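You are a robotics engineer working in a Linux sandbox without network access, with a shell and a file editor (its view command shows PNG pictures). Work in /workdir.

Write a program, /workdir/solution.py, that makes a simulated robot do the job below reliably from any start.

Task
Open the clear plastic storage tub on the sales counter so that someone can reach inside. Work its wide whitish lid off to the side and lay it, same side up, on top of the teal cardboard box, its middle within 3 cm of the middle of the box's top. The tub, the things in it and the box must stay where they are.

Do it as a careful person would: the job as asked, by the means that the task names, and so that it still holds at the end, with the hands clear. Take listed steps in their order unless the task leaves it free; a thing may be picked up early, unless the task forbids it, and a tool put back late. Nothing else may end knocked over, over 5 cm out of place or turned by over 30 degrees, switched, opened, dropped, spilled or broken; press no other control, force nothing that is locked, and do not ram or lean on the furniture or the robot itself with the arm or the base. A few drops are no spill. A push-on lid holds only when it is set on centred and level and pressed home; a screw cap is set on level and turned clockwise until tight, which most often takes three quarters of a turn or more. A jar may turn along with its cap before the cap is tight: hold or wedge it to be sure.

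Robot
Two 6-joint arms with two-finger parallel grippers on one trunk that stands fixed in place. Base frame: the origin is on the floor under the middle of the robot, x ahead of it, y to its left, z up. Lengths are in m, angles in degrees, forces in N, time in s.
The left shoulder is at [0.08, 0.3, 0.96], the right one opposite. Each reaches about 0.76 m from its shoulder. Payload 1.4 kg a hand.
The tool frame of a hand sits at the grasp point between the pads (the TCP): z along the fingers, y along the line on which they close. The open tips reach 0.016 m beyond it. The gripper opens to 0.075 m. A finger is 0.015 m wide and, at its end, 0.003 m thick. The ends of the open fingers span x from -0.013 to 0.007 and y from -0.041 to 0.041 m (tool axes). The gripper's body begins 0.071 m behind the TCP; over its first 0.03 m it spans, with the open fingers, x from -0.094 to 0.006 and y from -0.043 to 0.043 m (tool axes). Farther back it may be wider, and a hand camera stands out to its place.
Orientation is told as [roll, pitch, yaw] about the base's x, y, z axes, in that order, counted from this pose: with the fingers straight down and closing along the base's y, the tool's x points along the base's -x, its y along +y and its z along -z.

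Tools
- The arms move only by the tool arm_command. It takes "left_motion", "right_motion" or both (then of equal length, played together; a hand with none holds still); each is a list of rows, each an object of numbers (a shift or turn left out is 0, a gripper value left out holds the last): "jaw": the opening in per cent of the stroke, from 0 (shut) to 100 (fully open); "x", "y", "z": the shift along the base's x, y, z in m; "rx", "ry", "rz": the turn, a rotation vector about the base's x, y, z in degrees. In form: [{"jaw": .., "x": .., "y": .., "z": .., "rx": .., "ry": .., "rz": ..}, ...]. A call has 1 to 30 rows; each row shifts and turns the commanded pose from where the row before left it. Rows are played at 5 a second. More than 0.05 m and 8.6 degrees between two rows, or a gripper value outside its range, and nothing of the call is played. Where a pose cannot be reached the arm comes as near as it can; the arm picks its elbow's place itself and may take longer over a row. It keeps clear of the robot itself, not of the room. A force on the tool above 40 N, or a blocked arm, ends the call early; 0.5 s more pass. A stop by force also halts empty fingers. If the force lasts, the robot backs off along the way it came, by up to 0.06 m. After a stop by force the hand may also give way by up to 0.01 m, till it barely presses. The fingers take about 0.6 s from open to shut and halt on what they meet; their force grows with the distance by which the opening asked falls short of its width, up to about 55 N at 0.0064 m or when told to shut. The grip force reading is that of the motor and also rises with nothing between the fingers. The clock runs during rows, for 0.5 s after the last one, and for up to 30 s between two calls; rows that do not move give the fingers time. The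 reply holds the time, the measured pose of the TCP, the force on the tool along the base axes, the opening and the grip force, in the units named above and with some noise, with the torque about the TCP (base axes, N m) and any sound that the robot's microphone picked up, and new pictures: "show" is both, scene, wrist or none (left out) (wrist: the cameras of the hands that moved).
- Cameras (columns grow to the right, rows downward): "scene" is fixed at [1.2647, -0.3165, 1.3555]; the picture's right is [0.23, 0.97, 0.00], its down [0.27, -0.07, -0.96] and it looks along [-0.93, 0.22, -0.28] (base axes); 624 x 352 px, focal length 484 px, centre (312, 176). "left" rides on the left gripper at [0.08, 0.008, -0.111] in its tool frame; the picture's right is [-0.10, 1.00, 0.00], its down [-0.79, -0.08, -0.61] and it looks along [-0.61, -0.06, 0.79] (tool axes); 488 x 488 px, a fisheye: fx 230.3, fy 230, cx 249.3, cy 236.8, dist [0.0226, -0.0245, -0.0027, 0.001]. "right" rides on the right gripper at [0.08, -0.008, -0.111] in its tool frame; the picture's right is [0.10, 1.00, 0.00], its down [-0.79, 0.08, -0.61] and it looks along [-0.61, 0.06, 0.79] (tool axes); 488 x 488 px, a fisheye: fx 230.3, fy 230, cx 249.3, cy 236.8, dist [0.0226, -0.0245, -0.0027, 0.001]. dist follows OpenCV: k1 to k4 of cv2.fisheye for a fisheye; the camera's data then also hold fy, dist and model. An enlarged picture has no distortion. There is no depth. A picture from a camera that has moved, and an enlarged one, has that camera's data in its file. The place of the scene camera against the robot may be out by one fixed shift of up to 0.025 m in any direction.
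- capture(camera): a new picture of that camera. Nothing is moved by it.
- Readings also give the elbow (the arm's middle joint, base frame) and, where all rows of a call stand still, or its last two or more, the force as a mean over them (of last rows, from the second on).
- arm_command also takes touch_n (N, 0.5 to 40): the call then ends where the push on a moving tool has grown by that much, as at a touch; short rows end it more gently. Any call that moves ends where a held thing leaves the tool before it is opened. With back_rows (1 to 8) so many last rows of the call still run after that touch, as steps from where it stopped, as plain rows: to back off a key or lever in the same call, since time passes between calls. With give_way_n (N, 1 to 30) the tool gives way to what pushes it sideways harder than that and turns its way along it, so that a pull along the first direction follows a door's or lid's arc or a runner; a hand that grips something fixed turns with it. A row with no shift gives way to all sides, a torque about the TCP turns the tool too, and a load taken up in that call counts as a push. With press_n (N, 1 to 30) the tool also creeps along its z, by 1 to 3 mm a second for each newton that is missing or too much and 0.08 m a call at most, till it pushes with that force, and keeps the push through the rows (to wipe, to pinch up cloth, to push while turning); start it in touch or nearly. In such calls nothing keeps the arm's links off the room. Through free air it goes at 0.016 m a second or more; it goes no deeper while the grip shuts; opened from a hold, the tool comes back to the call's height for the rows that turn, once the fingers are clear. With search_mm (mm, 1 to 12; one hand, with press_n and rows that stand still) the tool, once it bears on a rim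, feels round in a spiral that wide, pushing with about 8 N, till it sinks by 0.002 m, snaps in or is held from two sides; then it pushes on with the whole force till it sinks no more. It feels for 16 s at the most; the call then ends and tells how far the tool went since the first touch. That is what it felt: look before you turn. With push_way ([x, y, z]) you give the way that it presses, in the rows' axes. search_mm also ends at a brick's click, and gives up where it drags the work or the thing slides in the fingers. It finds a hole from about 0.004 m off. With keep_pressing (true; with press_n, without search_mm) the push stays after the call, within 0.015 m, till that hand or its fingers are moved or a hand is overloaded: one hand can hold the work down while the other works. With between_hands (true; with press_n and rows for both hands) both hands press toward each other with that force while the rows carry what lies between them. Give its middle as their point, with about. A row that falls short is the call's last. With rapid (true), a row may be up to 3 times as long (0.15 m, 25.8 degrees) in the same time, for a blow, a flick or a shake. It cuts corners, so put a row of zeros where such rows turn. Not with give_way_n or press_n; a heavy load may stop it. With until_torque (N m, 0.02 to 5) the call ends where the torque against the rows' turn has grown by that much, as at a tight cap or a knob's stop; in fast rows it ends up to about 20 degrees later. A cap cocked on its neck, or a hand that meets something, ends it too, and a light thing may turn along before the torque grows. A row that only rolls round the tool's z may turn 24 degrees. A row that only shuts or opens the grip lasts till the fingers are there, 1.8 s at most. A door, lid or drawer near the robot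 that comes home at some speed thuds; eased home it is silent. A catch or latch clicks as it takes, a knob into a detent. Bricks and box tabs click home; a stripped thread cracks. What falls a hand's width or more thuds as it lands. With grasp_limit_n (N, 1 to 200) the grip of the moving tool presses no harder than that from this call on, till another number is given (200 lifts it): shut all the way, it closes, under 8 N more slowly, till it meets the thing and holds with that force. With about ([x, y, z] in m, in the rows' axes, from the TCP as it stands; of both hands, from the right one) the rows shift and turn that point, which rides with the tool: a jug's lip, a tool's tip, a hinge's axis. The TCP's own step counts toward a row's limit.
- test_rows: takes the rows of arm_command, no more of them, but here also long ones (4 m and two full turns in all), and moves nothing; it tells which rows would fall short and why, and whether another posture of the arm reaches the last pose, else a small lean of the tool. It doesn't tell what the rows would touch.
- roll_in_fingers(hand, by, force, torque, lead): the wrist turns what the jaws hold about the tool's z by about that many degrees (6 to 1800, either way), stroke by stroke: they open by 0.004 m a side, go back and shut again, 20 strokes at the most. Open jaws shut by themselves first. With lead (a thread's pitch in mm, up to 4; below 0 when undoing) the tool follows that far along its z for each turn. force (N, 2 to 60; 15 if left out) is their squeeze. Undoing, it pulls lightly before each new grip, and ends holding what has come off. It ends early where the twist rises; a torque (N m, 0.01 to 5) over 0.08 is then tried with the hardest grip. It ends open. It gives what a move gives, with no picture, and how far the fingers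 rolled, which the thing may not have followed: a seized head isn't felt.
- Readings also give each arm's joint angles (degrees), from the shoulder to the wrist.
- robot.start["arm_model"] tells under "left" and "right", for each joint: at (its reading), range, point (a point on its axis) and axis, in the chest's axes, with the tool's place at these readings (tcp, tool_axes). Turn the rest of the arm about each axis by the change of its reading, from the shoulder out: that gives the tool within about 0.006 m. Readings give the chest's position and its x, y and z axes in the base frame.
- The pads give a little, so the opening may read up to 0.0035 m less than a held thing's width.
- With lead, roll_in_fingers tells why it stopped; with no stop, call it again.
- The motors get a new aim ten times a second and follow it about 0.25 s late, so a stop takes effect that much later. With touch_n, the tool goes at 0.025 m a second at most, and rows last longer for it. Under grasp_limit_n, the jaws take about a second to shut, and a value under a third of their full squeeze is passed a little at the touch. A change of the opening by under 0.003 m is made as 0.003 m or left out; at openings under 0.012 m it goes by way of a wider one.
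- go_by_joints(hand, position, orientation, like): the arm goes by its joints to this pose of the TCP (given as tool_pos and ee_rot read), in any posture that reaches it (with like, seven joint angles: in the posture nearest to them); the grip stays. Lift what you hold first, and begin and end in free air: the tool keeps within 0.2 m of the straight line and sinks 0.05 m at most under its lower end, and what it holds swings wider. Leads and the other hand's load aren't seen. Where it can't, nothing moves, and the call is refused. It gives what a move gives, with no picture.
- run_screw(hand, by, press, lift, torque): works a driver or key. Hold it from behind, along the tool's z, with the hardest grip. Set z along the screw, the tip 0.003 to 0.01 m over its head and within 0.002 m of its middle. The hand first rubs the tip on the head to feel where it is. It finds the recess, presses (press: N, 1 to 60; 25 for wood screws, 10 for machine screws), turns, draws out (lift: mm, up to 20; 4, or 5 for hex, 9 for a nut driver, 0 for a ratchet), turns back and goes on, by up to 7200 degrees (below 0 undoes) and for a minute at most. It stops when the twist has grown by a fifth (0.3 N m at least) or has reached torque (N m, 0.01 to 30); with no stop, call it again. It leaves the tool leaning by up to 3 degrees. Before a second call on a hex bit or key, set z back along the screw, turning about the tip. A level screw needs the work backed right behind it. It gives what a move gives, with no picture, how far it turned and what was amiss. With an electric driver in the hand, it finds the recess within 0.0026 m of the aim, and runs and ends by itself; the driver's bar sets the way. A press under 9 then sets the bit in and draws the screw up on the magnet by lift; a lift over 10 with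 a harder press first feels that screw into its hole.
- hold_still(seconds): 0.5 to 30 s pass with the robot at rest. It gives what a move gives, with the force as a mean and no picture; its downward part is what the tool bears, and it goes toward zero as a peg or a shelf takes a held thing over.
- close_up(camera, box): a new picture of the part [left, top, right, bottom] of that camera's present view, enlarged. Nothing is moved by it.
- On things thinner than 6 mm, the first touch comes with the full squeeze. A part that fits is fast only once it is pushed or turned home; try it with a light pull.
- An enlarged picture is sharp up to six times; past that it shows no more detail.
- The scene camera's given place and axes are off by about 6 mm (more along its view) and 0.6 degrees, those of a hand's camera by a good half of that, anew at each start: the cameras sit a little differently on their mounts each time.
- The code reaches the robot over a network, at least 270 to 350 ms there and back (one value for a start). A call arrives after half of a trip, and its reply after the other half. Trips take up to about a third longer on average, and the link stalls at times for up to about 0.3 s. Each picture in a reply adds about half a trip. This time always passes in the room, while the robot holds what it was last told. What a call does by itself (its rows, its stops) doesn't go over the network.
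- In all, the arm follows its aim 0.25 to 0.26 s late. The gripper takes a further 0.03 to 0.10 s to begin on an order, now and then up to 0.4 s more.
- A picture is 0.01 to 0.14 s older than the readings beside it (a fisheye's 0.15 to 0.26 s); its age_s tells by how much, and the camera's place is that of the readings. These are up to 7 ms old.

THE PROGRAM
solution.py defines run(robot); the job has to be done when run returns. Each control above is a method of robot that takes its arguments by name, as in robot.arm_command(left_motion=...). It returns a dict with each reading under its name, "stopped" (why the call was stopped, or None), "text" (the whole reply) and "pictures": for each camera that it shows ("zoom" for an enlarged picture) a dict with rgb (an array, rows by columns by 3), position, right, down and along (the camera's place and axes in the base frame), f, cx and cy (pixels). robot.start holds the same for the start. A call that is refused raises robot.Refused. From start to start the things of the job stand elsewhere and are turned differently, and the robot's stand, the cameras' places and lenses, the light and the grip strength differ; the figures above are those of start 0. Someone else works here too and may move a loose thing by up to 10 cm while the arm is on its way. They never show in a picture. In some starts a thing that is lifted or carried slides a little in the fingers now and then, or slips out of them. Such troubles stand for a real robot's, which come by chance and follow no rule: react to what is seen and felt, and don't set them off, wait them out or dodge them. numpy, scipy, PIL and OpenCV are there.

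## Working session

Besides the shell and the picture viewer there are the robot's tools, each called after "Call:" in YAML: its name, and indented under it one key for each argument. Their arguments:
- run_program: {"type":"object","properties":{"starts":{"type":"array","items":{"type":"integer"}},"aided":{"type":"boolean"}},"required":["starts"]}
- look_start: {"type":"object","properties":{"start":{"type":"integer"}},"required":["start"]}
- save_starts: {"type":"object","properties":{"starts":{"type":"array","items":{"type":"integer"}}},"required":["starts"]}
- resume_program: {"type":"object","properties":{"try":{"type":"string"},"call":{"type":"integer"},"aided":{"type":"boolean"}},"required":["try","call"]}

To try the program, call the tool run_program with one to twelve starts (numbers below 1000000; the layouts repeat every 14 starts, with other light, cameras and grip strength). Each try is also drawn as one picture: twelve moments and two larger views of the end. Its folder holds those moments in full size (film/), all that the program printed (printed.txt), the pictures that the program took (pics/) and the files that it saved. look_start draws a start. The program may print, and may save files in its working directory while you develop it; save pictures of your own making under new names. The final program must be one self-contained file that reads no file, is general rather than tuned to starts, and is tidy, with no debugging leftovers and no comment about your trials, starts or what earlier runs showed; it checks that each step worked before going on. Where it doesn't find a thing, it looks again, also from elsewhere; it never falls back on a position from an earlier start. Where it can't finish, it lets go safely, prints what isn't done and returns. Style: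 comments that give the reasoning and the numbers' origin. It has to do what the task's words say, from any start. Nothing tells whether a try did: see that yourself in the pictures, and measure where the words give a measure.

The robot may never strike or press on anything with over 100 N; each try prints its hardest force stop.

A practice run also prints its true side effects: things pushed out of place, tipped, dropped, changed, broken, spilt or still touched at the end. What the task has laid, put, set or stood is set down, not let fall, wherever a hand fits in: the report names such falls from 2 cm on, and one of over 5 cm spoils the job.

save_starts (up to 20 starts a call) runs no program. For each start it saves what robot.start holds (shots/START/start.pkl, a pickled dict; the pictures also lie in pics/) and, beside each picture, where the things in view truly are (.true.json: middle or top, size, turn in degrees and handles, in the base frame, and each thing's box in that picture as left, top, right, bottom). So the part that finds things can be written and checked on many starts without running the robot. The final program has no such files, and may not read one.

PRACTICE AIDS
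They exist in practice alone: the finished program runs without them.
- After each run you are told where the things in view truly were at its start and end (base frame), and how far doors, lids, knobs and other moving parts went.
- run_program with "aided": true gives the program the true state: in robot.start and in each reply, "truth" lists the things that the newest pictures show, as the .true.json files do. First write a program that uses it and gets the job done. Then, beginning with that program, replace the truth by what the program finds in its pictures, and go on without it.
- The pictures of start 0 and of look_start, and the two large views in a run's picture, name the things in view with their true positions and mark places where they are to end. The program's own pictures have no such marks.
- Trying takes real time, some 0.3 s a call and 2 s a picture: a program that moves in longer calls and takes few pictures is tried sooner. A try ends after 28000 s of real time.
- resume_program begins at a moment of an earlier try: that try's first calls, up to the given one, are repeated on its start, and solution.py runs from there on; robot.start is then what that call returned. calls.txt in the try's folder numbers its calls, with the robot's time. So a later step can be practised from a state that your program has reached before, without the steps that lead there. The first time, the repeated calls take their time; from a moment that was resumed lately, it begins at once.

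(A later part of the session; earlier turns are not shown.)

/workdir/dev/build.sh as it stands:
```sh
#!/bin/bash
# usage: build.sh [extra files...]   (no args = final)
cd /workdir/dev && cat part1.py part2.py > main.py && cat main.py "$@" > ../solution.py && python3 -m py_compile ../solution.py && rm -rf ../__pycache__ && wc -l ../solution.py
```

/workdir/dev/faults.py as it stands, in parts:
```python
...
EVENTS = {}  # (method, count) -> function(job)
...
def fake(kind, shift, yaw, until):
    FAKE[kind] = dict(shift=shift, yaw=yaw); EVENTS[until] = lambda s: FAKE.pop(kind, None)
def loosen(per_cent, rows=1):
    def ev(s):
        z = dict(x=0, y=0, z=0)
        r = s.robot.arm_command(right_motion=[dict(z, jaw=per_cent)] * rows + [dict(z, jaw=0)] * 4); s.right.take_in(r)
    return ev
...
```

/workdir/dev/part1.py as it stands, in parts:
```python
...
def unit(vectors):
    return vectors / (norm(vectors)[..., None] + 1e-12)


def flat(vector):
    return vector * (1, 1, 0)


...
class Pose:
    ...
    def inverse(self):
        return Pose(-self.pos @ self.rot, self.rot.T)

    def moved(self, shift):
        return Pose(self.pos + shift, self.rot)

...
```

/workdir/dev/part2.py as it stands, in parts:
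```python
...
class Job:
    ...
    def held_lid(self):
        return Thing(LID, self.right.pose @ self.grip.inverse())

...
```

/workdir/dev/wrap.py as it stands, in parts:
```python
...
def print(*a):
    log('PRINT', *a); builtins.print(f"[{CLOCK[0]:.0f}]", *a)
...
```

```bash
cd /workdir/dev; python3 sumlog.py ../runs/039*; python3 w3.py | tail -12; cat sc1.py sc2.py sc3.py sc4.py | cut -c1-200; sed -n 30,120p faults.py
```

```text
start6050 F0.97 F0.93 H0.99[1,0,-3]t0.6 H0.90[12,6,21]t5.1 H0.91[4,1,1]t0.3 H0.95[0,0,0]t0.4 drags 2 downs 4
start6060 F0.92 F0.95 H0.99[0,0,2]t1.6 H0.94[-1,-5,6]t1.1 H0.96[1,-1,0]t0.3 H0.94[0,-4,2]t1.7 drags 2 downs 3
start6085 F0.91 F0.88 H0.96[-1,1,2]t0.5 H0.95[7,1,8]t2.9 H0.96[0,-1,0]t0.4 C0.80[-1,2,-1] H0.95[2,-3,1]t2.3 drags 2 downs 4
start6106 box0.77 box0.79 F0.98 F0.96 box0.79 C0.80[0,0,0] H0.97[-1,0,3]t1.7 box0.75 H0.88[15,9,19]t3.6 C0.73[0,-1,-1] H0.77[0,-3,-3]t0.4 H0.84[1,7,6]t1.3 lid0.69 drags 2 downs 6
start6123 F0.93 F0.79 F0.97 H0.97[-1,0,1]t1.7 H0.97[-1,-1,5]t1.2 H0.97[2,-2,0]t0.4 H0.84[-11,-19,-5]t2.0 C0.39[0,0,0] C0.38[0,0,0] C0.39[0,0,0] box0.40 box0.38 box0.40 drags 2 downs 4
start6132 F0.92 C0.91[-4,8,-2] F0.95 H0.95[0,0,2]t0.9 H0.96[1,1,4]t0.5 H0.95[-8,10,-3]t0.6 C0.84[-1,1,0] H0.93[6,-4,3]t1.7 C0.84[0,0,0] drags 2 downs 4
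038_start6132 elev 16 vision [-4. -2. 17.  2.] arm steps [-4.  1.  1. -0.]
039_start6050 elev 21 vision [-4. -8.  2.  4.] arm steps [-4. 14. 13.  2.]
039_start6060 elev 21 vision [-1. -3. -2. -4.] arm steps [-1.  5.  2.  2.]
039_start6085 elev 15 vision [-5. -3. -2. -3.] arm steps [-6.  5.  2.  3.]
039_start6106 elev 23 vision [-4. -6.  5. -5.] arm steps [-2. 11.  6. -1.]
039_start6123 elev 16 vision [-1. -0. -1. 21.] arm steps [-1.  0. -2. -0.]
039_start6132 elev 16 vision [-1.  0. 14. -1.] arm steps [-1.  1.  1. -8.]
full [ 3.6  5.9  8.8 12.4 16.8]
half [3.8 6.5 7.9 8.5 9.7]
clip4 [ 3.6  5.   6.   9.3 16.9]
clip6 [ 3.6  5.7  6.   8.1 12.9]
none [ 4.1 12.1 13.8 17.3 24.6]
def scenario(n):
    if n == 0: print('A box moved while carrying'); fake('box', (-0.03, -0.09), 20, ('confirm_box', 2))
    if n == 1: print('B box moved while lowering'); fake('box', (0.0, -0.06), -15, ('confirm_box', 4))
    if n == 2: print('C box 3.5 cm off after release'); fake('box', (-0.035, 0.01), 0, ('look_around', 3))
    if n == 3: print('D tub moved on the way'); fake('lid', (0.04, 0.09), 15, ('confirm_lid', 1))
    if n == 4: print('E tub moved just before the touch'); fake('lid', (-0.07, 0.04), -10, ('confirm_lid', 2))
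    if n == 5: print('F lid slides in the fingers'); EVENTS['set_lid_on_box', 1] = loosen(19, 3)
    if n == 6: print('I box hidden from the scene camera'); BLIND.add('box')
    if n == 7: print('J give up once'); EVENTS.update({('set_lid_on_box', k): fail for k in (1, 2, 3, 4)})
def drop_between(s):
    s.right.shift(flat(s.box.pos - s.lid.pos) * 0.55); drop(s)
def scenario(n):
    if n == 0: print('G dropped on the tub'); EVENTS['look_at_held_lid', 1] = drop
    if n == 1: print('H dropped over the box'); EVENTS['look_at_held_lid', 2] = drop
    if n == 2: print('K dropped on the way'); EVENTS['set_lid_on_box', 1] = drop_between
    if n == 3: print('H2 dropped low over the box'); EVENTS['lower_lid', 1] = drop
    if n == 4: print('F2 slides a lot'); EVENTS['set_lid_on_box', 1] = loosen(30, 4)
    if n == 5: print('I box hidden from the scene camera'); BLIND.add('box')
    if n == 6: print('I box hidden from the scene camera'); BLIND.add('box')
    if n == 7: print('L lid hidden from the scene camera at first'); BLIND.add('lid'); EVENTS['confirm_lid', 1] = lambda s: BLIND.clear()
BIAS = [0.0]
_fit = fit
def fit(view, guess, expected, spread, others):
    if expected.kind is not BOX or view.fisheye is not None or not BIAS[0]: return _fit(view, guess, expected, spread, others)
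    off = unit(guess.pos + 0.055 * UP - view.eye) * BIAS[0]
    t = _fit(view, guess, Thing(BOX, expected.moved(-off)), spread, others)
    return Thing(BOX, t.moved(off), t.score, t.eye)
def scenario(n):
    if n == 13: print('M box seen 3 cm too far'); BIAS[0] = 0.03
    if n == 9: print('M box seen 3 cm too near'); BIAS[0] = -0.03
    if n == 6: print('I box hidden from the scene camera'); BLIND.add('box')
    if n == 2: print('K dropped on the way'); EVENTS['set_lid_on_box', 1] = lambda s: (s.right.shift(flat(s.box.pos - s.lid.pos) * 0.55), drop(s))
    if n == 10: print('C box 3.5 cm off after release'); fake('box', (0.0, -0.035), 0, ('look_around', 3))
def believe(shift, yaw, lid=True, tub=True):
    def ev(s):
        c = Pose(s.tub.pos); e = Pose(c.pos + (*shift, 0), about_up(yaw)) @ c.inverse()
        if lid: s.lid = Thing(LID, e @ s.lid, 0.95, s.lid.eye)
        if tub: s.tub = Thing(TUB, e @ s.tub)
    return ev
def closed_belief(s): s.lid = Thing(LID, Pose(flat(s.tub.pos) + s.lid.pos[2] * UP, s.lid.rot), 0.95, s.lid.eye)
def throw_away(s):
    s.right.shift(np.array([-0.2, 0, 0.0])); drop(s)
def scenario(n):
    if n == 0: print('D tub moved on the way'); fake('lid', (0.04, 0.09), 15, ('confirm_lid', 1))
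    if n == 1: print('E tub moved just before the touch'); fake('lid', (-0.07, 0.04), -10, ('confirm_lid', 2))
    if n == 2: print('N tub moved with the slid lid'); EVENTS['advance', 2] = believe((0.05, 0.06), 10)
    if n == 3: print('O only the lid moved'); EVENTS['look_around', 2] = closed_belief
    if n == 5: print('P open tub moved'); EVENTS['lift_lid', 1] = believe((0.03, 0.08), -10, lid=False)
    if n == 6: print('Q lid lost'); EVENTS['set_lid_on_box', 1] = throw_away
    if n == 7: print('N2 tub moved along the slide'); EVENTS['advance', 2] = believe((0.0, 0.04), 0)
    if n == 8: print('G dropped on the tub'); EVENTS['look_at_held_lid', 1] = drop
    if n == 9: print('O only the lid moved'); EVENTS['look_around', 2] = closed_belief
    if n == 10: print('C box 3.5 cm off after release'); fake('box', (0.0, -0.035), 0, ('look_around', 3))
    if n == 11: print('P2 open tub moved'); EVENTS['lift_lid', 1] = believe((-0.06, 0.0), 0, lid=False)
def scenario(n):
    if n in (3, 6, 13, 12): print('O only the lid moved'); EVENTS['look_around', 2] = closed_belief
    if n in (11, 5): print('P2 open tub moved'); EVENTS['lift_lid', 1] = believe((-0.06, 0.0), 0, lid=False)
        COUNT[name] = COUNT.get(name, 0) + 1
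        ev = EVENTS.get((name, COUNT[name])) or EVENTS.get((name, '*'))
        if ev:
            print('FAULT at', name, COUNT[name]); ev(s)
        return orig(s, *a, **k)
    setattr(Job, name, wrapped)
for n in ('confirm_box', 'confirm_lid', 'look_around', 'look_at_held_lid', 'lower_lid', 'set_lid_on_box', 'lift_lid', 'let_go', 'look_at_box', 'check_hold', 'press_down', 'take_lid', 'advance', 'draw_lid'): hook(n)
def fake(kind, shift, yaw, until):
    FAKE[kind] = dict(shift=shift, yaw=yaw); EVENTS[until] = lambda s: FAKE.pop(kind, None)
def loosen(per_cent, rows=1):
    def ev(s):
        z = dict(x=0, y=0, z=0)
        r = s.robot.arm_command(right_motion=[dict(z, jaw=per_cent)] * rows + [dict(z, jaw=0)] * 4); s.right.take_in(r)
    return ev
def drop(s):
    s.right.set_jaw(90); s.right.shift(-0.06 * unit(flat(s.right.pose.rot[:, 2])), pace=0.04); s.right.set_jaw(0)
def fail(s): raise Trouble('injected')
_run2 = _run
def _run(robot):
    c = TRUTH['quiz game box']['centre']
    layout = int(np.argmin([np.hypot(c[0] - x, c[1] - y) for x, y in BOXES]))
    scenario(layout)
    _run2(robot)
```

```bash
cd /workdir/dev && cp part1.py part1_v6.py; cp part2.py part2_v6.py; cat > sc5.py <<'E'
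def slid_belief(d):
    """The lid has truly slid by d (base axes) from where the program believes it to be."""
    def ev(s):
        s.grip = s.held_lid().moved(-np.array(d)).inverse() @ s.right.pose
    return ev
def towards_camera(amount):
    def ev(s):
        slid_belief(amount * unit(flat(s.scene.eye - s.lid.pos)))(s)
    return ev
def scenario(n):
    if n == 0: print('S slid 20 mm towards the camera'); EVENTS['look_at_held_lid', 2] = towards_camera(0.02)
    if n == 1: print('S slid 25 mm away from the camera, late'); EVENTS['look_at_held_lid', 3] = towards_camera(-0.025)
    if n == 2: print('S slid 15 mm towards the camera, late'); EVENTS['look_at_held_lid', 3] = towards_camera(0.015)
    if n == 3: print('F lid slides in the fingers'); EVENTS['set_lid_on_box', 1] = loosen(19, 3)
    if n == 4: print('F2 slides a lot'); EVENTS['set_lid_on_box', 1] = loosen(30, 4)
    if n == 5: print('H dropped over the box'); EVENTS['look_at_held_lid', 2] = drop
    if n == 6: print('B box moved while lowering'); fake('box', (0.0, -0.06), -15, ('confirm_box', 4))
    if n == 7: print('S slid 30 mm towards the camera, late'); EVENTS['look_at_held_lid', 3] = towards_camera(0.03)
E
./build.sh wrap.py faults.py sc5.py
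```

```text
1269 ../solution.py
```

Call:
run_program:
  starts: [0,1,2,3,4,5,6,7]
  aided: true

```text
start 0: the program ran to its end; ended at 122 s after 65 calls; force stops 0; side effects: none; picture: runs/040_start0/film.png
truly, at the start (base frame, m): storage tub lid middle [0.55, 0.15, 1.035], turned -90.0 degrees; quiz game box middle [0.584, -0.079, 0.975], turned 30.0 degrees; clear storage tub middle [0.55, 0.15, 0.975], turned -90.0 degrees; calculator middle [0.56, 0.41, 0.93], turned -85.0 degrees; bandana middle [0.481, -0.691, 0.92], its own corners [[0.336, -0.544, 0.921], [0.333, -0.825, 0.921], [0.617, -0.833, 0.921], [0.62, -0.551, 0.921]], 100% lying open; till cash drawer middle [0.345, 0.7, 0.956], slid to 0.0 (shut 0.0, open 0.3)
truly, at the end (base frame, m): storage tub lid middle [0.581, -0.086, 1.035], turned -89.0 degrees; quiz game box middle [0.584, -0.079, 0.975], turned 30.0 degrees; wooden block middle [0.533, 0.188, 0.979], turned -92.0 degrees; wooden block middle [0.531, 0.157, 0.979], turned -92.0 degrees; calculator middle [0.56, 0.41, 0.93], turned -85.0 degrees; desk sign middle [0.592, 0.167, 0.988], turned -95.0 degrees; bandana middle [0.481, -0.691, 0.92], its own corners [[0.336, -0.544, 0.921], [0.333, -0.825, 0.921], [0.617, -0.833, 0.921], [0.62, -0.551, 0.921]], 100% lying open; card stack middle [0.55, 0.17, 0.945], turned -90.0 degrees; clear storage tub middle [0.55, 0.15, 0.975], turned -90.0 degrees
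truly, parts that move: till cash drawer slides from 0 (shut) to 300 (open) mm: 0 at the start, 0 to 0 on the way, 0 at the end; till cash key slides from 0 (shut) to 2 (open) mm: -0 at the start, -0 to -0 on the way, -0 at the end
[0] S slid 20 mm towards the camera
[89] FAULT at look_at_held_lid 2
[118] Done: the lid lies on the box, 8 mm from its middle.

start 1: the program ran to its end; ended at 138 s after 73 calls; force stops 0; side effects: none; picture: runs/040_start1/film.png
truly, at the start (base frame, m): storage tub lid middle [0.55, 0.15, 1.035], turned -90.0 degrees; quiz game box middle [0.571, -0.126, 0.975], turned -142.0 degrees; calculator middle [0.355, 0.41, 0.93], turned -85.0 degrees; clear storage tub middle [0.55, 0.15, 0.975], turned -90.0 degrees; bandana middle [0.481, -0.691, 0.92], its own corners [[0.336, -0.544, 0.921], [0.333, -0.825, 0.921], [0.617, -0.833, 0.921], [0.62, -0.551, 0.921]], 100% lying open; till cash drawer middle [0.345, 0.7, 0.956], slid to 0.0 (shut 0.0, open 0.3)
truly, at the end (base frame, m): storage tub lid middle [0.563, -0.114, 1.035], turned -96.0 degrees; quiz game box middle [0.571, -0.126, 0.975], turned -142.0 degrees; calculator middle [0.355, 0.41, 0.93], turned -85.0 degrees; wooden block middle [0.533, 0.188, 0.979], turned -92.0 degrees; wooden block middle [0.531, 0.157, 0.979], turned -92.0 degrees; desk sign middle [0.592, 0.167, 0.988], turned -95.0 degrees; clear storage tub middle [0.55, 0.15, 0.975], turned -90.0 degrees; bandana middle [0.481, -0.691, 0.92], its own corners [[0.336, -0.544, 0.921], [0.333, -0.825, 0.921], [0.617, -0.833, 0.921], [0.62, -0.551, 0.921]], 100% lying open
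truly, parts that move: till cash drawer slides from 0 (shut) to 300 (open) mm: 0 at the start, 0 to 0 on the way, 0 at the end; till cash key slides from 0 (shut) to 2 (open) mm: -0 at the start, -0 to -0 on the way, -0 at the end; till void key slides from 0 (shut) to 2 (open) mm: -0 at the start, -0 to -0 on the way, -0 at the end
[0] S slid 25 mm away from the camera, late
[110] FAULT at look_at_held_lid 3
[134] Done: the lid lies on the box, 15 mm from its middle.

start 2: the program ran to its end; ended at 144 s after 68 calls; force stops 0; side effects: none; picture: runs/040_start2/film.png
truly, at the start (base frame, m): storage tub lid middle [0.6, 0.15, 1.035], turned -90.0 degrees; quiz game box middle [0.626, -0.285, 0.975], turned 99.0 degrees; calculator middle [0.527, 0.41, 0.93], turned -85.0 degrees; till void key middle [0.416, 0.581, 1.096], slid to -0.0 (shut 0.0, open 0.002); clear storage tub middle [0.6, 0.15, 0.975], turned -90.0 degrees; bandana middle [0.531, -0.691, 0.92], its own corners [[0.386, -0.544, 0.921], [0.383, -0.825, 0.921], [0.667, -0.833, 0.921], [0.67, -0.551, 0.921]], 100% lying open; till cash drawer middle [0.395, 0.7, 0.956], slid to 0.0 (shut 0.0, open 0.3)
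truly, at the end (base frame, m): storage tub lid middle [0.644, -0.287, 1.035], turned -70.0 degrees; quiz game box middle [0.626, -0.285, 0.975], turned 99.0 degrees; till void key middle [0.416, 0.581, 1.096], slid to -0.0 (shut 0.0, open 0.002); calculator middle [0.527, 0.41, 0.93], turned -85.0 degrees; wooden block middle [0.583, 0.188, 0.979], turned -92.0 degrees; wooden block middle [0.581, 0.157, 0.979], turned -92.0 degrees; bandana middle [0.531, -0.691, 0.92], its own corners [[0.386, -0.544, 0.921], [0.383, -0.825, 0.921], [0.667, -0.833, 0.921], [0.67, -0.551, 0.921]], 100% lying open
truly, parts that move: till void key slides from 0 (shut) to 2 (open) mm: -0 at the start, -0 to -0 on the way, -0 at the end; till cash drawer slides from 0 (shut) to 300 (open) mm: 0 at the start, 0 to 0 on the way, 0 at the end
[0] S slid 15 mm towards the camera, late
[112] FAULT at look_at_held_lid 3
[140] Done: the lid lies on the box, 17 mm from its middle.

start 3: the program ran to its end; ended at 130 s after 67 calls; force stops 0; side effects: none; picture: runs/040_start3/film.png
truly, at the start (base frame, m): storage tub lid middle [0.55, 0.15, 1.035], turned -90.0 degrees; quiz game box middle [0.556, -0.137, 0.975], turned 93.0 degrees; calculator middle [0.49, 0.41, 0.93], turned -85.0 degrees; till void key middle [0.366, 0.581, 1.096], slid to -0.0 (shut 0.0, open 0.002); clear storage tub middle [0.55, 0.15, 0.975], turned -90.0 degrees; bandana middle [0.481, -0.691, 0.92], its own corners [[0.336, -0.544, 0.921], [0.333, -0.825, 0.921], [0.617, -0.833, 0.921], [0.62, -0.551, 0.921]], 100% lying open; till cash drawer middle [0.345, 0.7, 0.956], slid to 0.0 (shut 0.0, open 0.3)
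truly, at the end (base frame, m): storage tub lid middle [0.556, -0.135, 1.035], turned -69.0 degrees; quiz game box middle [0.556, -0.137, 0.975], turned 93.0 degrees; calculator middle [0.49, 0.41, 0.93], turned -85.0 degrees; wooden block middle [0.533, 0.188, 0.979], turned -92.0 degrees; wooden block middle [0.531, 0.157, 0.979], turned -92.0 degrees; desk sign middle [0.592, 0.167, 0.988], turned -95.0 degrees; bandana middle [0.481, -0.691, 0.92], its own corners [[0.336, -0.544, 0.921], [0.333, -0.825, 0.921], [0.617, -0.833, 0.921], [0.62, -0.551, 0.921]], 100% lying open; card stack middle [0.55, 0.17, 0.945], turned -90.0 degrees; clear storage tub middle [0.55, 0.15, 0.975], turned -90.0 degrees
truly, parts that move: till void key slides from 0 (shut) to 2 (open) mm: -0 at the start, -0 to -0 on the way, -0 at the end; till cash drawer slides from 0 (shut) to 300 (open) mm: 0 at the start, 0 to 0 on the way, 0 at the end
[0] F lid slides in the fingers
[84] FAULT at set_lid_on_box 1
[126] Done: the lid lies on the box, 2 mm from its middle.

start 4: the program ran to its end; ended at 132 s after 68 calls; force stops 0; side effects: none; picture: runs/040_start4/film.png
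truly, at the start (base frame, m): storage tub lid middle [0.6, 0.15, 1.035], turned -90.0 degrees; quiz game box middle [0.597, -0.272, 0.975], turned -139.0 degrees; calculator middle [0.5, 0.38, 0.93], turned -85.0 degrees; clear storage tub middle [0.6, 0.15, 0.975], turned -90.0 degrees; bandana middle [0.531, -0.691, 0.92], its own corners [[0.386, -0.544, 0.921], [0.383, -0.825, 0.921], [0.667, -0.833, 0.921], [0.67, -0.551, 0.921]], 100% lying open; till cash drawer middle [0.395, 0.7, 0.956], slid to 0.0 (shut 0.0, open 0.3)
truly, at the end (base frame, m): storage tub lid middle [0.6, -0.269, 1.035], turned -93.0 degrees; quiz game box middle [0.597, -0.272, 0.975], turned -139.0 degrees; calculator middle [0.5, 0.38, 0.93], turned -85.0 degrees; wooden block middle [0.583, 0.188, 0.979], turned -92.0 degrees; wooden block middle [0.581, 0.157, 0.979], turned -92.0 degrees; desk sign middle [0.642, 0.167, 0.988], turned -95.0 degrees; card stack middle [0.6, 0.17, 0.945], turned -90.0 degrees; clear storage tub middle [0.6, 0.15, 0.975], turned -90.0 degrees; bandana middle [0.531, -0.691, 0.92], its own corners [[0.386, -0.544, 0.921], [0.383, -0.825, 0.921], [0.667, -0.833, 0.921], [0.67, -0.551, 0.921]], 100% lying open
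truly, parts that move: till cash drawer slides from 0 (shut) to 300 (open) mm: 0 at the start, 0 to 0 on the way, 0 at the end
[0] F2 slides a lot
[82] FAULT at set_lid_on_box 1
[128] Done: the lid lies on the box, 4 mm from its middle.

start 5: the program ran to its end; ended at 136 s after 73 calls; force stops 0; side effects: none; picture: runs/040_start5/film.png
truly, at the start (base frame, m): storage tub lid middle [0.6, 0.2, 1.035], turned -90.0 degrees; quiz game box middle [0.603, -0.039, 0.975], turned -165.0 degrees; calculator middle [0.539, 0.46, 0.93], turned -85.0 degrees; clear storage tub middle [0.6, 0.2, 0.975], turned -90.0 degrees; bandana middle [0.531, -0.641, 0.92], its own corners [[0.386, -0.494, 0.921], [0.383, -0.775, 0.921], [0.667, -0.783, 0.921], [0.67, -0.501, 0.921]], 100% lying open
truly, at the end (base frame, m): storage tub lid middle [0.61, -0.048, 1.035], turned -91.0 degrees; quiz game box middle [0.603, -0.039, 0.975], turned -165.0 degrees; wooden block middle [0.583, 0.238, 0.979], turned -92.0 degrees; calculator middle [0.539, 0.46, 0.93], turned -85.0 degrees; wooden block middle [0.581, 0.207, 0.979], turned -92.0 degrees; bandana middle [0.531, -0.641, 0.92], its own corners [[0.386, -0.494, 0.921], [0.383, -0.775, 0.921], [0.667, -0.783, 0.921], [0.67, -0.501, 0.921]], 100% lying open; desk sign middle [0.642, 0.217, 0.988], turned -95.0 degrees; clear storage tub middle [0.6, 0.2, 0.975], turned -90.0 degrees
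truly, parts that move: till void key slides from 0 (shut) to 2 (open) mm: -0 at the start, -0 to -0 on the way, -0 at the end; till cash key slides from 0 (shut) to 2 (open) mm: -0 at the start, -0 to -0 on the way, -0 at the end; till five key slides from 0 (shut) to 2 (open) mm: -0 at the start, -0 to -0 on the way, -0 at the end; till one key slides from 0 (shut) to 2 (open) mm: -0 at the start, -0 to -0 on the way, -0 at the end
[0] H dropped over the box
[96] FAULT at look_at_held_lid 2
[132] Done: the lid lies on the box, 11 mm from its middle.

start 6: the program ran to its end; ended at 154 s after 87 calls; force stops 0; side effects: none; picture: runs/040_start6/film.png
truly, at the start (base frame, m): storage tub lid middle [0.55, 0.25, 1.035], turned -90.0 degrees; quiz game box middle [0.609, -0.239, 0.975], turned 34.0 degrees; calculator middle [0.45, 0.439, 0.93], turned -85.0 degrees; clear storage tub middle [0.55, 0.25, 0.975], turned -90.0 degrees; bandana middle [0.481, -0.591, 0.92], its own corners [[0.336, -0.444, 0.921], [0.333, -0.725, 0.921], [0.617, -0.733, 0.921], [0.62, -0.451, 0.921]], 100% lying open
truly, at the end (base frame, m): storage tub lid middle [0.606, -0.237, 1.035], turned -95.0 degrees; quiz game box middle [0.609, -0.239, 0.975], turned 34.0 degrees; wooden block middle [0.533, 0.288, 0.979], turned -92.0 degrees; wooden block middle [0.531, 0.257, 0.979], turned -92.0 degrees; calculator middle [0.45, 0.439, 0.93], turned -85.0 degrees; bandana middle [0.481, -0.591, 0.92], its own corners [[0.336, -0.444, 0.921], [0.333, -0.725, 0.921], [0.617, -0.733, 0.921], [0.62, -0.451, 0.921]], 100% lying open; desk sign middle [0.592, 0.267, 0.988], turned -95.0 degrees; clear storage tub middle [0.55, 0.25, 0.975], turned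 -90.0 degrees
[0] B box moved while lowering
[102] FAULT at confirm_box 4
[102] Trying again, as the box is no longer where it was.
[150] Done: the lid lies on the box, 4 mm from its middle.

start 7: the program ran to its end; ended at 138 s after 66 calls; force stops 0; side effects: none; picture: runs/040_start7/film.png
truly, at the start (base frame, m): storage tub lid middle [0.6, 0.15, 1.035], turned -90.0 degrees; quiz game box middle [0.517, -0.097, 0.975], turned 114.0 degrees; calculator middle [0.457, 0.41, 0.93], turned -85.0 degrees; till cash key middle [0.347, 0.581, 1.074], slid to -0.0 (shut 0.0, open 0.002); till void key middle [0.416, 0.581, 1.096], slid to -0.0 (shut 0.0, open 0.002); clear storage tub middle [0.6, 0.15, 0.975], turned -90.0 degrees; bandana middle [0.531, -0.691, 0.92], its own corners [[0.386, -0.544, 0.921], [0.383, -0.825, 0.921], [0.667, -0.833, 0.921], [0.67, -0.551, 0.921]], 100% lying open; till cash drawer middle [0.395, 0.7, 0.956], slid to 0.0 (shut 0.0, open 0.3)
truly, at the end (base frame, m): storage tub lid middle [0.528, -0.081, 1.035], turned -99.0 degrees; quiz game box middle [0.517, -0.097, 0.975], turned 114.0 degrees; calculator middle [0.457, 0.41, 0.93], turned -85.0 degrees; wooden block middle [0.583, 0.188, 0.979], turned -92.0 degrees; wooden block middle [0.581, 0.157, 0.979], turned -92.0 degrees; desk sign middle [0.642, 0.167, 0.988], turned -95.0 degrees; card stack middle [0.6, 0.17, 0.945], turned -90.0 degrees; bandana middle [0.531, -0.691, 0.92], its own corners [[0.386, -0.544, 0.921], [0.383, -0.825, 0.921], [0.667, -0.833, 0.921], [0.67, -0.551, 0.921]], 100% lying open; clear storage tub middle [0.6, 0.15, 0.975], turned -90.0 degrees
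truly, parts that move: till cash key slides from 0 (shut) to 2 (open) mm: -0 at the start, -0 to -0 on the way, -0 at the end; till void key slides from 0 (shut) to 2 (open) mm: -0 at the start, -0 to -0 on the way, -0 at the end; till cash drawer slides from 0 (shut) to 300 (open) mm: 0 at the start, 0 to 0 on the way, 0 at the end
[0] S slid 30 mm towards the camera, late
[107] FAULT at look_at_held_lid 3
[133] Done: the lid lies on the box, 19 mm from its middle.
```

```bash
cd /workdir/dev && ./build.sh; cd ..; awk 'length>100' solution.py | wc -l; grep -n -i -E "trial|debug|open\(|pickle|truth" solution.py; md5sum solution.py; diff dev/part2_v5.py dev/part2.py
```

```text
1121 ../solution.py
0
86896d4a813f7ac9b342d7eb6c967a45  solution.py
363a364,369
>     def plainly_elsewhere(self, thing):
>         """Where a thing has been moved to, or None. If it is merely hidden by the lid,
>         some wrong place may fit passably, so only a plain sight counts."""
>         seen = self.look_widely(thing, MOVED)
>         return seen if seen and seen.score > thing.kind.sure + 0.15 else None
> 
403,406c409
<             # The lid may hide most of it. Then only a plain sight elsewhere shows a move.
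<             elsewhere = self.look_widely(self.box, MOVED)
<             if elsewhere and elsewhere.score > BOX.sure + 0.15:
<                 self.box = elsewhere
---
>             self.box = self.plainly_elsewhere(self.box) or self.box
411c414
<         if not self.still_there(rim) and (elsewhere := self.look_widely(rim, MOVED)):
---
>         if not self.still_there(rim) and (elsewhere := self.plainly_elsewhere(rim)):
562,563c565,571
<         seen = self.look_closely(expected, HELD) or self.look_closely(expected, SLID)
<         self.lid = seen or expected
---
>         if seen := self.look_closely(expected, HELD):
>             # With a corner hidden in the fingers, its distance may be seen 2 cm out. The arm's
>             # readings keep that to some millimetres, so one look may change it by 5 at the most.
>             ray = unit(seen.pos - seen.eye)
>             farther = (seen.pos - expected.pos) @ ray
>             seen = Thing(LID, seen.moved((np.clip(farther, -0.005, 0.005) - farther) * ray))
>         self.lid = seen or self.look_closely(expected, SLID) or expected
```

Call:
run_program:
  starts: [7000,7001,7002,7003,7004,7005,7006,7007,7008,7009,7010,7011]
  aided: false

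```text
start 7000: the program ran to its end; ended at 120 s after 65 calls; force stops 0; side effects: none; picture: runs/041_start7000/film.png
truly, at the start (base frame, m): storage tub lid middle [0.55, 0.15, 1.035], turned -90.0 degrees; quiz game box middle [0.584, -0.079, 0.975], turned 30.0 degrees; clear storage tub middle [0.55, 0.15, 0.975], turned -90.0 degrees; calculator middle [0.56, 0.41, 0.93], turned -85.0 degrees; bandana middle [0.481, -0.691, 0.92], its own corners [[0.336, -0.544, 0.921], [0.333, -0.825, 0.921], [0.617, -0.833, 0.921], [0.62, -0.551, 0.921]], 100% lying open; till cash drawer middle [0.345, 0.7, 0.956], slid to 0.0 (shut 0.0, open 0.3)
truly, at the end (base frame, m): storage tub lid middle [0.583, -0.085, 1.035], turned -90.0 degrees; quiz game box middle [0.584, -0.079, 0.975], turned 30.0 degrees; wooden block middle [0.533, 0.188, 0.979], turned -92.0 degrees; calculator middle [0.56, 0.41, 0.93], turned -85.0 degrees; wooden block middle [0.531, 0.157, 0.979], turned -92.0 degrees; desk sign middle [0.592, 0.167, 0.988], turned -95.0 degrees; card stack middle [0.55, 0.17, 0.945], turned -90.0 degrees; bandana middle [0.481, -0.691, 0.92], its own corners [[0.336, -0.544, 0.921], [0.333, -0.825, 0.921], [0.617, -0.833, 0.921], [0.62, -0.551, 0.921]], 100% lying open; clear storage tub middle [0.55, 0.15, 0.975], turned -90.0 degrees
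truly, parts that move: till cash drawer slides from 0 (shut) to 300 (open) mm: 0 at the start, 0 to 0 on the way, 0 at the end
Done: the lid lies on the box, 5 mm from its middle.

start 7001: the program ran to its end; ended at 122 s after 65 calls; force stops 0; side effects: none; picture: runs/041_start7001/film.png
truly, at the start (base frame, m): storage tub lid middle [0.55, 0.15, 1.035], turned -90.0 degrees; quiz game box middle [0.571, -0.126, 0.975], turned -142.0 degrees; calculator middle [0.355, 0.41, 0.93], turned -85.0 degrees; clear storage tub middle [0.55, 0.15, 0.975], turned -90.0 degrees; bandana middle [0.481, -0.691, 0.92], its own corners [[0.336, -0.544, 0.921], [0.333, -0.825, 0.921], [0.617, -0.833, 0.921], [0.62, -0.551, 0.921]], 100% lying open; till cash drawer middle [0.345, 0.7, 0.956], slid to 0.0 (shut 0.0, open 0.3)
truly, at the end (base frame, m): storage tub lid middle [0.563, -0.127, 1.035], turned -89.0 degrees; quiz game box middle [0.571, -0.126, 0.975], turned -142.0 degrees; calculator middle [0.355, 0.41, 0.93], turned -85.0 degrees; wooden block middle [0.533, 0.188, 0.979], turned -92.0 degrees; wooden block middle [0.531, 0.157, 0.979], turned -92.0 degrees; desk sign middle [0.592, 0.167, 0.988], turned -95.0 degrees; bandana middle [0.481, -0.691, 0.92], its own corners [[0.336, -0.544, 0.921], [0.333, -0.825, 0.921], [0.617, -0.833, 0.921], [0.62, -0.551, 0.921]], 100% lying open; clear storage tub middle [0.55, 0.15, 0.975], turned -90.0 degrees
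truly, parts that move: till cash drawer slides from 0 (shut) to 300 (open) mm: 0 at the start, 0 to 0 on the way, 0 at the end
Done: the lid lies on the box, 9 mm from its middle.

start 7002: the program ran to its end; ended at 162 s after 99 calls; force stops 0; side effects: none; picture: runs/041_start7002/film.png
truly, at the start (base frame, m): storage tub lid middle [0.6, 0.15, 1.035], turned -90.0 degrees; quiz game box middle [0.626, -0.285, 0.975], turned 99.0 degrees; calculator middle [0.527, 0.41, 0.93], turned -85.0 degrees; till void key middle [0.416, 0.581, 1.096], slid to -0.0 (shut 0.0, open 0.002); clear storage tub middle [0.6, 0.15, 0.975], turned -90.0 degrees; bandana middle [0.531, -0.691, 0.92], its own corners [[0.386, -0.544, 0.921], [0.383, -0.825, 0.921], [0.667, -0.833, 0.921], [0.67, -0.551, 0.921]], 100% lying open; till cash drawer middle [0.395, 0.7, 0.956], slid to 0.0 (shut 0.0, open 0.3)
truly, at the end (base frame, m): storage tub lid middle [0.541, 0.151, 1.035], turned -90.0 degrees; quiz game box middle [0.626, -0.285, 0.975], turned 99.0 degrees; calculator middle [0.527, 0.41, 0.93], turned -85.0 degrees; bandana middle [0.531, -0.691, 0.92], its own corners [[0.386, -0.544, 0.921], [0.383, -0.825, 0.921], [0.667, -0.833, 0.921], [0.67, -0.551, 0.921]], 100% lying open
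truly, parts that move: till void key slides from 0 (shut) to 2 (open) mm: -0 at the start, -0 to -0 on the way, -0 at the end; till cash drawer slides from 0 (shut) to 300 (open) mm: 0 at the start, 0 to 0 on the way, 0 at the end; till cash key slides from 0 (shut) to 2 (open) mm: -0 at the start, -0 to -0 on the way, -0 at the end
Looking again, as the lid is not to be seen.
Looking again, as the lid is not to be seen.
Looking again, as the lid is not to be seen.
Looking again, as the lid is not to be seen.
Looking again, as the lid is not to be seen.
Looking again, as the lid is no longer where it was.
Looking again, as the lid is not to be seen.
Looking again, as the lid is not to be seen.
Not done: the lid does not lie on the middle of the box. The hands hold nothing.

start 7003: the program ran to its end; ended at 132 s after 67 calls; force stops 0; side effects: none; picture: runs/041_start7003/film.png
truly, at the start (base frame, m): storage tub lid middle [0.55, 0.15, 1.035], turned -90.0 degrees; quiz game box middle [0.556, -0.137, 0.975], turned 93.0 degrees; calculator middle [0.49, 0.41, 0.93], turned -85.0 degrees; clear storage tub middle [0.55, 0.15, 0.975], turned -90.0 degrees; bandana middle [0.481, -0.691, 0.92], its own corners [[0.336, -0.544, 0.921], [0.333, -0.825, 0.921], [0.617, -0.833, 0.921], [0.62, -0.551, 0.921]], 100% lying open; till cash drawer middle [0.345, 0.7, 0.956], slid to 0.0 (shut 0.0, open 0.3)
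truly, at the end (base frame, m): storage tub lid middle [0.555, -0.137, 1.035], turned -79.0 degrees; quiz game box middle [0.556, -0.137, 0.975], turned 93.0 degrees; calculator middle [0.49, 0.41, 0.93], turned -85.0 degrees; wooden block middle [0.533, 0.188, 0.979], turned -92.0 degrees; wooden block middle [0.531, 0.157, 0.979], turned -92.0 degrees; desk sign middle [0.592, 0.167, 0.988], turned -95.0 degrees; bandana middle [0.481, -0.691, 0.92], its own corners [[0.336, -0.544, 0.921], [0.333, -0.825, 0.921], [0.617, -0.833, 0.921], [0.62, -0.551, 0.921]], 100% lying open; card stack middle [0.55, 0.17, 0.945], turned -90.0 degrees; clear storage tub middle [0.55, 0.15, 0.975], turned -90.0 degrees
truly, parts that move: till cash drawer slides from 0 (shut) to 300 (open) mm: 0 at the start, 0 to 0 on the way, 0 at the end; till void key slides from 0 (shut) to 2 (open) mm: -0 at the start, -0 to -0 on the way, -0 at the end; till cash key slides from 0 (shut) to 2 (open) mm: -0 at the start, -0 to -0 on the way, -0 at the end
Done: the lid lies on the box, 2 mm from its middle.

start 7004: the program ran to its end; ended at 125 s after 67 calls; force stops 0; side effects: none; picture: runs/041_start7004/film.png
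truly, at the start (base frame, m): storage tub lid middle [0.6, 0.15, 1.035], turned -90.0 degrees; quiz game box middle [0.597, -0.272, 0.975], turned -139.0 degrees; calculator middle [0.5, 0.38, 0.93], turned -85.0 degrees; clear storage tub middle [0.6, 0.15, 0.975], turned -90.0 degrees; bandana middle [0.531, -0.691, 0.92], its own corners [[0.386, -0.544, 0.921], [0.383, -0.825, 0.921], [0.667, -0.833, 0.921], [0.67, -0.551, 0.921]], 100% lying open; till cash drawer middle [0.395, 0.7, 0.956], slid to 0.0 (shut 0.0, open 0.3)
truly, at the end (base frame, m): storage tub lid middle [0.6, -0.273, 1.035], turned -90.0 degrees; quiz game box middle [0.597, -0.272, 0.975], turned -139.0 degrees; calculator middle [0.5, 0.38, 0.93], turned -85.0 degrees; wooden block middle [0.583, 0.188, 0.979], turned -92.0 degrees; wooden block middle [0.581, 0.157, 0.979], turned -92.0 degrees; desk sign middle [0.642, 0.167, 0.988], turned -95.0 degrees; clear storage tub middle [0.6, 0.15, 0.975], turned -90.0 degrees; bandana middle [0.531, -0.691, 0.92], its own corners [[0.386, -0.544, 0.921], [0.383, -0.825, 0.921], [0.667, -0.833, 0.921], [0.67, -0.551, 0.921]], 100% lying open
truly, parts that move: till cash drawer slides from 0 (shut) to 300 (open) mm: 0 at the start, 0 to 0 on the way, 0 at the end; till void key slides from 0 (shut) to 2 (open) mm: -0 at the start, -0 to -0 on the way, -0 at the end; till cash key slides from 0 (shut) to 2 (open) mm: -0 at the start, -0 to -0 on the way, -0 at the end; till five key slides from 0 (shut) to 2 (open) mm: -0 at the start, -0 to -0 on the way, -0 at the end; till one key slides from 0 (shut) to 2 (open) mm: -0 at the start, -0 to -0 on the way, -0 at the end
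Done: the lid lies on the box, 2 mm from its middle.

start 7005: the program ran to its end; ended at 120 s after 63 calls; force stops 0; side effects: none; picture: runs/041_start7005/film.png
truly, at the start (base frame, m): storage tub lid middle [0.6, 0.2, 1.035], turned -90.0 degrees; quiz game box middle [0.603, -0.039, 0.975], turned -165.0 degrees; calculator middle [0.539, 0.46, 0.93], turned -85.0 degrees; clear storage tub middle [0.6, 0.2, 0.975], turned -90.0 degrees; bandana middle [0.531, -0.641, 0.92], its own corners [[0.386, -0.494, 0.921], [0.383, -0.775, 0.921], [0.667, -0.783, 0.921], [0.67, -0.501, 0.921]], 100% lying open
truly, at the end (base frame, m): storage tub lid middle [0.603, -0.039, 1.035], turned -92.0 degrees; quiz game box middle [0.603, -0.039, 0.975], turned -165.0 degrees; wooden block middle [0.583, 0.238, 0.979], turned -92.0 degrees; calculator middle [0.539, 0.46, 0.93], turned -85.0 degrees; wooden block middle [0.581, 0.207, 0.979], turned -92.0 degrees; bandana middle [0.531, -0.641, 0.92], its own corners [[0.386, -0.494, 0.921], [0.383, -0.775, 0.921], [0.667, -0.783, 0.921], [0.67, -0.501, 0.921]], 100% lying open; desk sign middle [0.642, 0.217, 0.988], turned -95.0 degrees; clear storage tub middle [0.6, 0.2, 0.975], turned -90.0 degrees; card stack middle [0.6, 0.22, 0.945], turned -90.0 degrees
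Done: the lid lies on the box, 1 mm from its middle.

start 7006: the program ran to its end; ended at 129 s after 65 calls; force stops 0; side effects: none; picture: runs/041_start7006/film.png
truly, at the start (base frame, m): storage tub lid middle [0.55, 0.25, 1.035], turned -90.0 degrees; quiz game box middle [0.609, -0.239, 0.975], turned 34.0 degrees; calculator middle [0.45, 0.439, 0.93], turned -85.0 degrees; clear storage tub middle [0.55, 0.25, 0.975], turned -90.0 degrees; bandana middle [0.481, -0.591, 0.92], its own corners [[0.336, -0.444, 0.921], [0.333, -0.725, 0.921], [0.617, -0.733, 0.921], [0.62, -0.451, 0.921]], 100% lying open
truly, at the end (base frame, m): storage tub lid middle [0.604, -0.235, 1.035], turned -90.0 degrees; quiz game box middle [0.609, -0.239, 0.975], turned 34.0 degrees; wooden block middle [0.533, 0.288, 0.979], turned -92.0 degrees; wooden block middle [0.531, 0.257, 0.979], turned -92.0 degrees; calculator middle [0.45, 0.439, 0.93], turned -85.0 degrees; bandana middle [0.481, -0.591, 0.92], its own corners [[0.336, -0.444, 0.921], [0.333, -0.725, 0.921], [0.617, -0.733, 0.921], [0.62, -0.451, 0.921]], 100% lying open; desk sign middle [0.592, 0.267, 0.988], turned -95.0 degrees; clear storage tub middle [0.55, 0.25, 0.975], turned -90.0 degrees
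truly, parts that move: till void key slides from 0 (shut) to 2 (open) mm: -0 at the start, -0 to -0 on the way, -0 at the end; till cash key slides from 0 (shut) to 2 (open) mm: -0 at the start, -0 to -0 on the way, -0 at the end
Done: the lid lies on the box, 6 mm from its middle.

start 7007: the program ran to its end; ended at 133 s after 67 calls; force stops 0; side effects: none; picture: runs/041_start7007/film.png
truly, at the start (base frame, m): storage tub lid middle [0.6, 0.15, 1.035], turned -90.0 degrees; quiz game box middle [0.517, -0.097, 0.975], turned 114.0 degrees; calculator middle [0.457, 0.41, 0.93], turned -85.0 degrees; till void key middle [0.416, 0.581, 1.096], slid to -0.0 (shut 0.0, open 0.002); clear storage tub middle [0.6, 0.15, 0.975], turned -90.0 degrees; bandana middle [0.531, -0.691, 0.92], its own corners [[0.386, -0.544, 0.921], [0.383, -0.825, 0.921], [0.667, -0.833, 0.921], [0.67, -0.551, 0.921]], 100% lying open; till cash drawer middle [0.395, 0.7, 0.956], slid to 0.0 (shut 0.0, open 0.3)
truly, at the end (base frame, m): storage tub lid middle [0.516, -0.095, 1.035], turned -105.0 degrees; quiz game box middle [0.517, -0.097, 0.975], turned 114.0 degrees; calculator middle [0.457, 0.41, 0.93], turned -85.0 degrees; wooden block middle [0.583, 0.188, 0.979], turned -92.0 degrees; wooden block middle [0.581, 0.157, 0.979], turned -92.0 degrees; desk sign middle [0.642, 0.167, 0.988], turned -95.0 degrees; bandana middle [0.531, -0.691, 0.92], its own corners [[0.386, -0.544, 0.921], [0.383, -0.825, 0.921], [0.667, -0.833, 0.921], [0.67, -0.551, 0.921]], 100% lying open; card stack middle [0.6, 0.17, 0.945], turned -90.0 degrees; clear storage tub middle [0.6, 0.15, 0.975], turned -90.0 degrees
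truly, parts that move: till void key slides from 0 (shut) to 2 (open) mm: -0 at the start, -0 to -0 on the way, -0 at the end; till cash drawer slides from 0 (shut) to 300 (open) mm: 0 at the start, 0 to 0 on the way, 0 at the end
Done: the lid lies on the box, 4 mm from its middle.

start 7008: the program ran to its end; ended at 131 s after 65 calls; force stops 0; side effects: none; picture: runs/041_start7008/film.png
truly, at the start (base frame, m): storage tub lid middle [0.55, 0.15, 1.035], turned -90.0 degrees; quiz game box middle [0.567, -0.215, 0.975], turned -56.0 degrees; calculator middle [0.385, 0.41, 0.93], turned -85.0 degrees; clear storage tub middle [0.55, 0.15, 0.975], turned -90.0 degrees; bandana middle [0.481, -0.691, 0.92], its own corners [[0.336, -0.544, 0.921], [0.333, -0.825, 0.921], [0.617, -0.833, 0.921], [0.62, -0.551, 0.921]], 100% lying open; till cash drawer middle [0.345, 0.7, 0.956], slid to 0.0 (shut 0.0, open 0.3)
truly, at the end (base frame, m): storage tub lid middle [0.563, -0.217, 1.035], turned -100.0 degrees; quiz game box middle [0.567, -0.215, 0.975], turned -56.0 degrees; calculator middle [0.385, 0.41, 0.93], turned -85.0 degrees; wooden block middle [0.533, 0.188, 0.979], turned -92.0 degrees; wooden block middle [0.531, 0.157, 0.979], turned -92.0 degrees; desk sign middle [0.592, 0.167, 0.988], turned -95.0 degrees; card stack middle [0.55, 0.17, 0.945], turned -90.0 degrees; bandana middle [0.481, -0.691, 0.92], its own corners [[0.336, -0.544, 0.921], [0.333, -0.825, 0.921], [0.617, -0.833, 0.921], [0.62, -0.551, 0.921]], 100% lying open; clear storage tub middle [0.55, 0.15, 0.975], turned -90.0 degrees
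truly, parts that move: till cash drawer slides from 0 (shut) to 300 (open) mm: 0 at the start, 0 to 0 on the way, 0 at the end
Done: the lid lies on the box, 5 mm from its middle.

start 7009: the program ran to its end; ended at 116 s after 65 calls; force stops 0; side effects: none; picture: runs/041_start7009/film.png
truly, at the start (base frame, m): storage tub lid middle [0.55, 0.15, 1.035], turned -90.0 degrees; quiz game box middle [0.537, -0.113, 0.975], turned 43.0 degrees; calculator middle [0.45, 0.366, 0.93], turned -85.0 degrees; clear storage tub middle [0.55, 0.15, 0.975], turned -90.0 degrees; bandana middle [0.481, -0.691, 0.92], its own corners [[0.336, -0.544, 0.921], [0.333, -0.825, 0.921], [0.617, -0.833, 0.921], [0.62, -0.551, 0.921]], 100% lying open; till cash drawer middle [0.345, 0.7, 0.956], slid to 0.0 (shut 0.0, open 0.3)
truly, at the end (base frame, m): storage tub lid middle [0.536, -0.112, 1.035], turned -95.0 degrees; quiz game box middle [0.537, -0.113, 0.975], turned 43.0 degrees; calculator middle [0.45, 0.366, 0.93], turned -85.0 degrees; wooden block middle [0.533, 0.188, 0.979], turned -92.0 degrees; wooden block middle [0.531, 0.157, 0.979], turned -92.0 degrees; desk sign middle [0.592, 0.167, 0.988], turned -95.0 degrees; bandana middle [0.481, -0.691, 0.92], its own corners [[0.336, -0.544, 0.921], [0.333, -0.825, 0.921], [0.617, -0.833, 0.921], [0.62, -0.551, 0.921]], 100% lying open; card stack middle [0.55, 0.17, 0.945], turned -90.0 degrees; clear storage tub middle [0.55, 0.15, 0.975], turned -90.0 degrees
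truly, parts that move: till cash drawer slides from 0 (shut) to 300 (open) mm: 0 at the start, 0 to 0 on the way, 0 at the end; till cash key slides from 0 (shut) to 2 (open) mm: -0 at the start, -0 to -0 on the way, -0 at the end
Done: the lid lies on the box, 1 mm from its middle.

start 7010: the program ran to its end; ended at 120 s after 67 calls; force stops 0; side effects: none; picture: runs/041_start7010/film.png
truly, at the start (base frame, m): storage tub lid middle [0.55, 0.15, 1.035], turned -90.0 degrees; quiz game box middle [0.569, -0.18, 0.975], turned 51.0 degrees; calculator middle [0.377, 0.41, 0.93], turned -85.0 degrees; clear storage tub middle [0.55, 0.15, 0.975], turned -90.0 degrees; bandana middle [0.481, -0.691, 0.92], its own corners [[0.336, -0.544, 0.921], [0.333, -0.825, 0.921], [0.617, -0.833, 0.921], [0.62, -0.551, 0.921]], 100% lying open; till cash drawer middle [0.345, 0.7, 0.956], slid to 0.0 (shut 0.0, open 0.3)
truly, at the end (base frame, m): storage tub lid middle [0.566, -0.183, 1.035], turned -90.0 degrees; quiz game box middle [0.569, -0.18, 0.975], turned 51.0 degrees; calculator middle [0.377, 0.41, 0.93], turned -85.0 degrees; wooden block middle [0.533, 0.188, 0.979], turned -92.0 degrees; wooden block middle [0.531, 0.157, 0.979], turned -92.0 degrees; desk sign middle [0.592, 0.167, 0.988], turned -95.0 degrees; card stack middle [0.55, 0.17, 0.945], turned -90.0 degrees; clear storage tub middle [0.55, 0.15, 0.975], turned -90.0 degrees; bandana middle [0.481, -0.691, 0.92], its own corners [[0.336, -0.544, 0.921], [0.333, -0.825, 0.921], [0.617, -0.833, 0.921], [0.62, -0.551, 0.921]], 100% lying open
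truly, parts that move: till cash drawer slides from 0 (shut) to 300 (open) mm: 0 at the start, 0 to 0 on the way, 0 at the end
Done: the lid lies on the box, 4 mm from its middle.

start 7011: the program ran to its end; ended at 122 s after 64 calls; force stops 0; side effects: none; picture: runs/041_start7011/film.png
truly, at the start (base frame, m): storage tub lid middle [0.55, 0.15, 1.035], turned -90.0 degrees; quiz game box middle [0.445, -0.103, 0.975], turned -93.0 degrees; calculator middle [0.39, 0.41, 0.93], turned -85.0 degrees; clear storage tub middle [0.55, 0.15, 0.975], turned -90.0 degrees; bandana middle [0.481, -0.691, 0.92], its own corners [[0.336, -0.544, 0.921], [0.333, -0.825, 0.921], [0.617, -0.833, 0.921], [0.62, -0.551, 0.921]], 100% lying open; till cash drawer middle [0.345, 0.7, 0.956], slid to 0.0 (shut 0.0, open 0.3)
truly, at the end (base frame, m): storage tub lid middle [0.435, -0.112, 1.035], turned -66.0 degrees; quiz game box middle [0.445, -0.103, 0.975], turned -93.0 degrees; calculator middle [0.39, 0.41, 0.93], turned -85.0 degrees; wooden block middle [0.533, 0.188, 0.979], turned -92.0 degrees; wooden block middle [0.531, 0.157, 0.979], turned -92.0 degrees; desk sign middle [0.592, 0.167, 0.988], turned -95.0 degrees; card stack middle [0.55, 0.17, 0.945], turned -90.0 degrees; clear storage tub middle [0.55, 0.15, 0.975], turned -90.0 degrees; bandana middle [0.481, -0.691, 0.92], its own corners [[0.336, -0.544, 0.921], [0.333, -0.825, 0.921], [0.617, -0.833, 0.921], [0.62, -0.551, 0.921]], 100% lying open
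truly, parts that move: till cash drawer slides from 0 (shut) to 300 (open) mm: 0 at the start, 0 to 0 on the way, 0 at the end
Done: the lid lies on the box, 13 mm from its middle.
```

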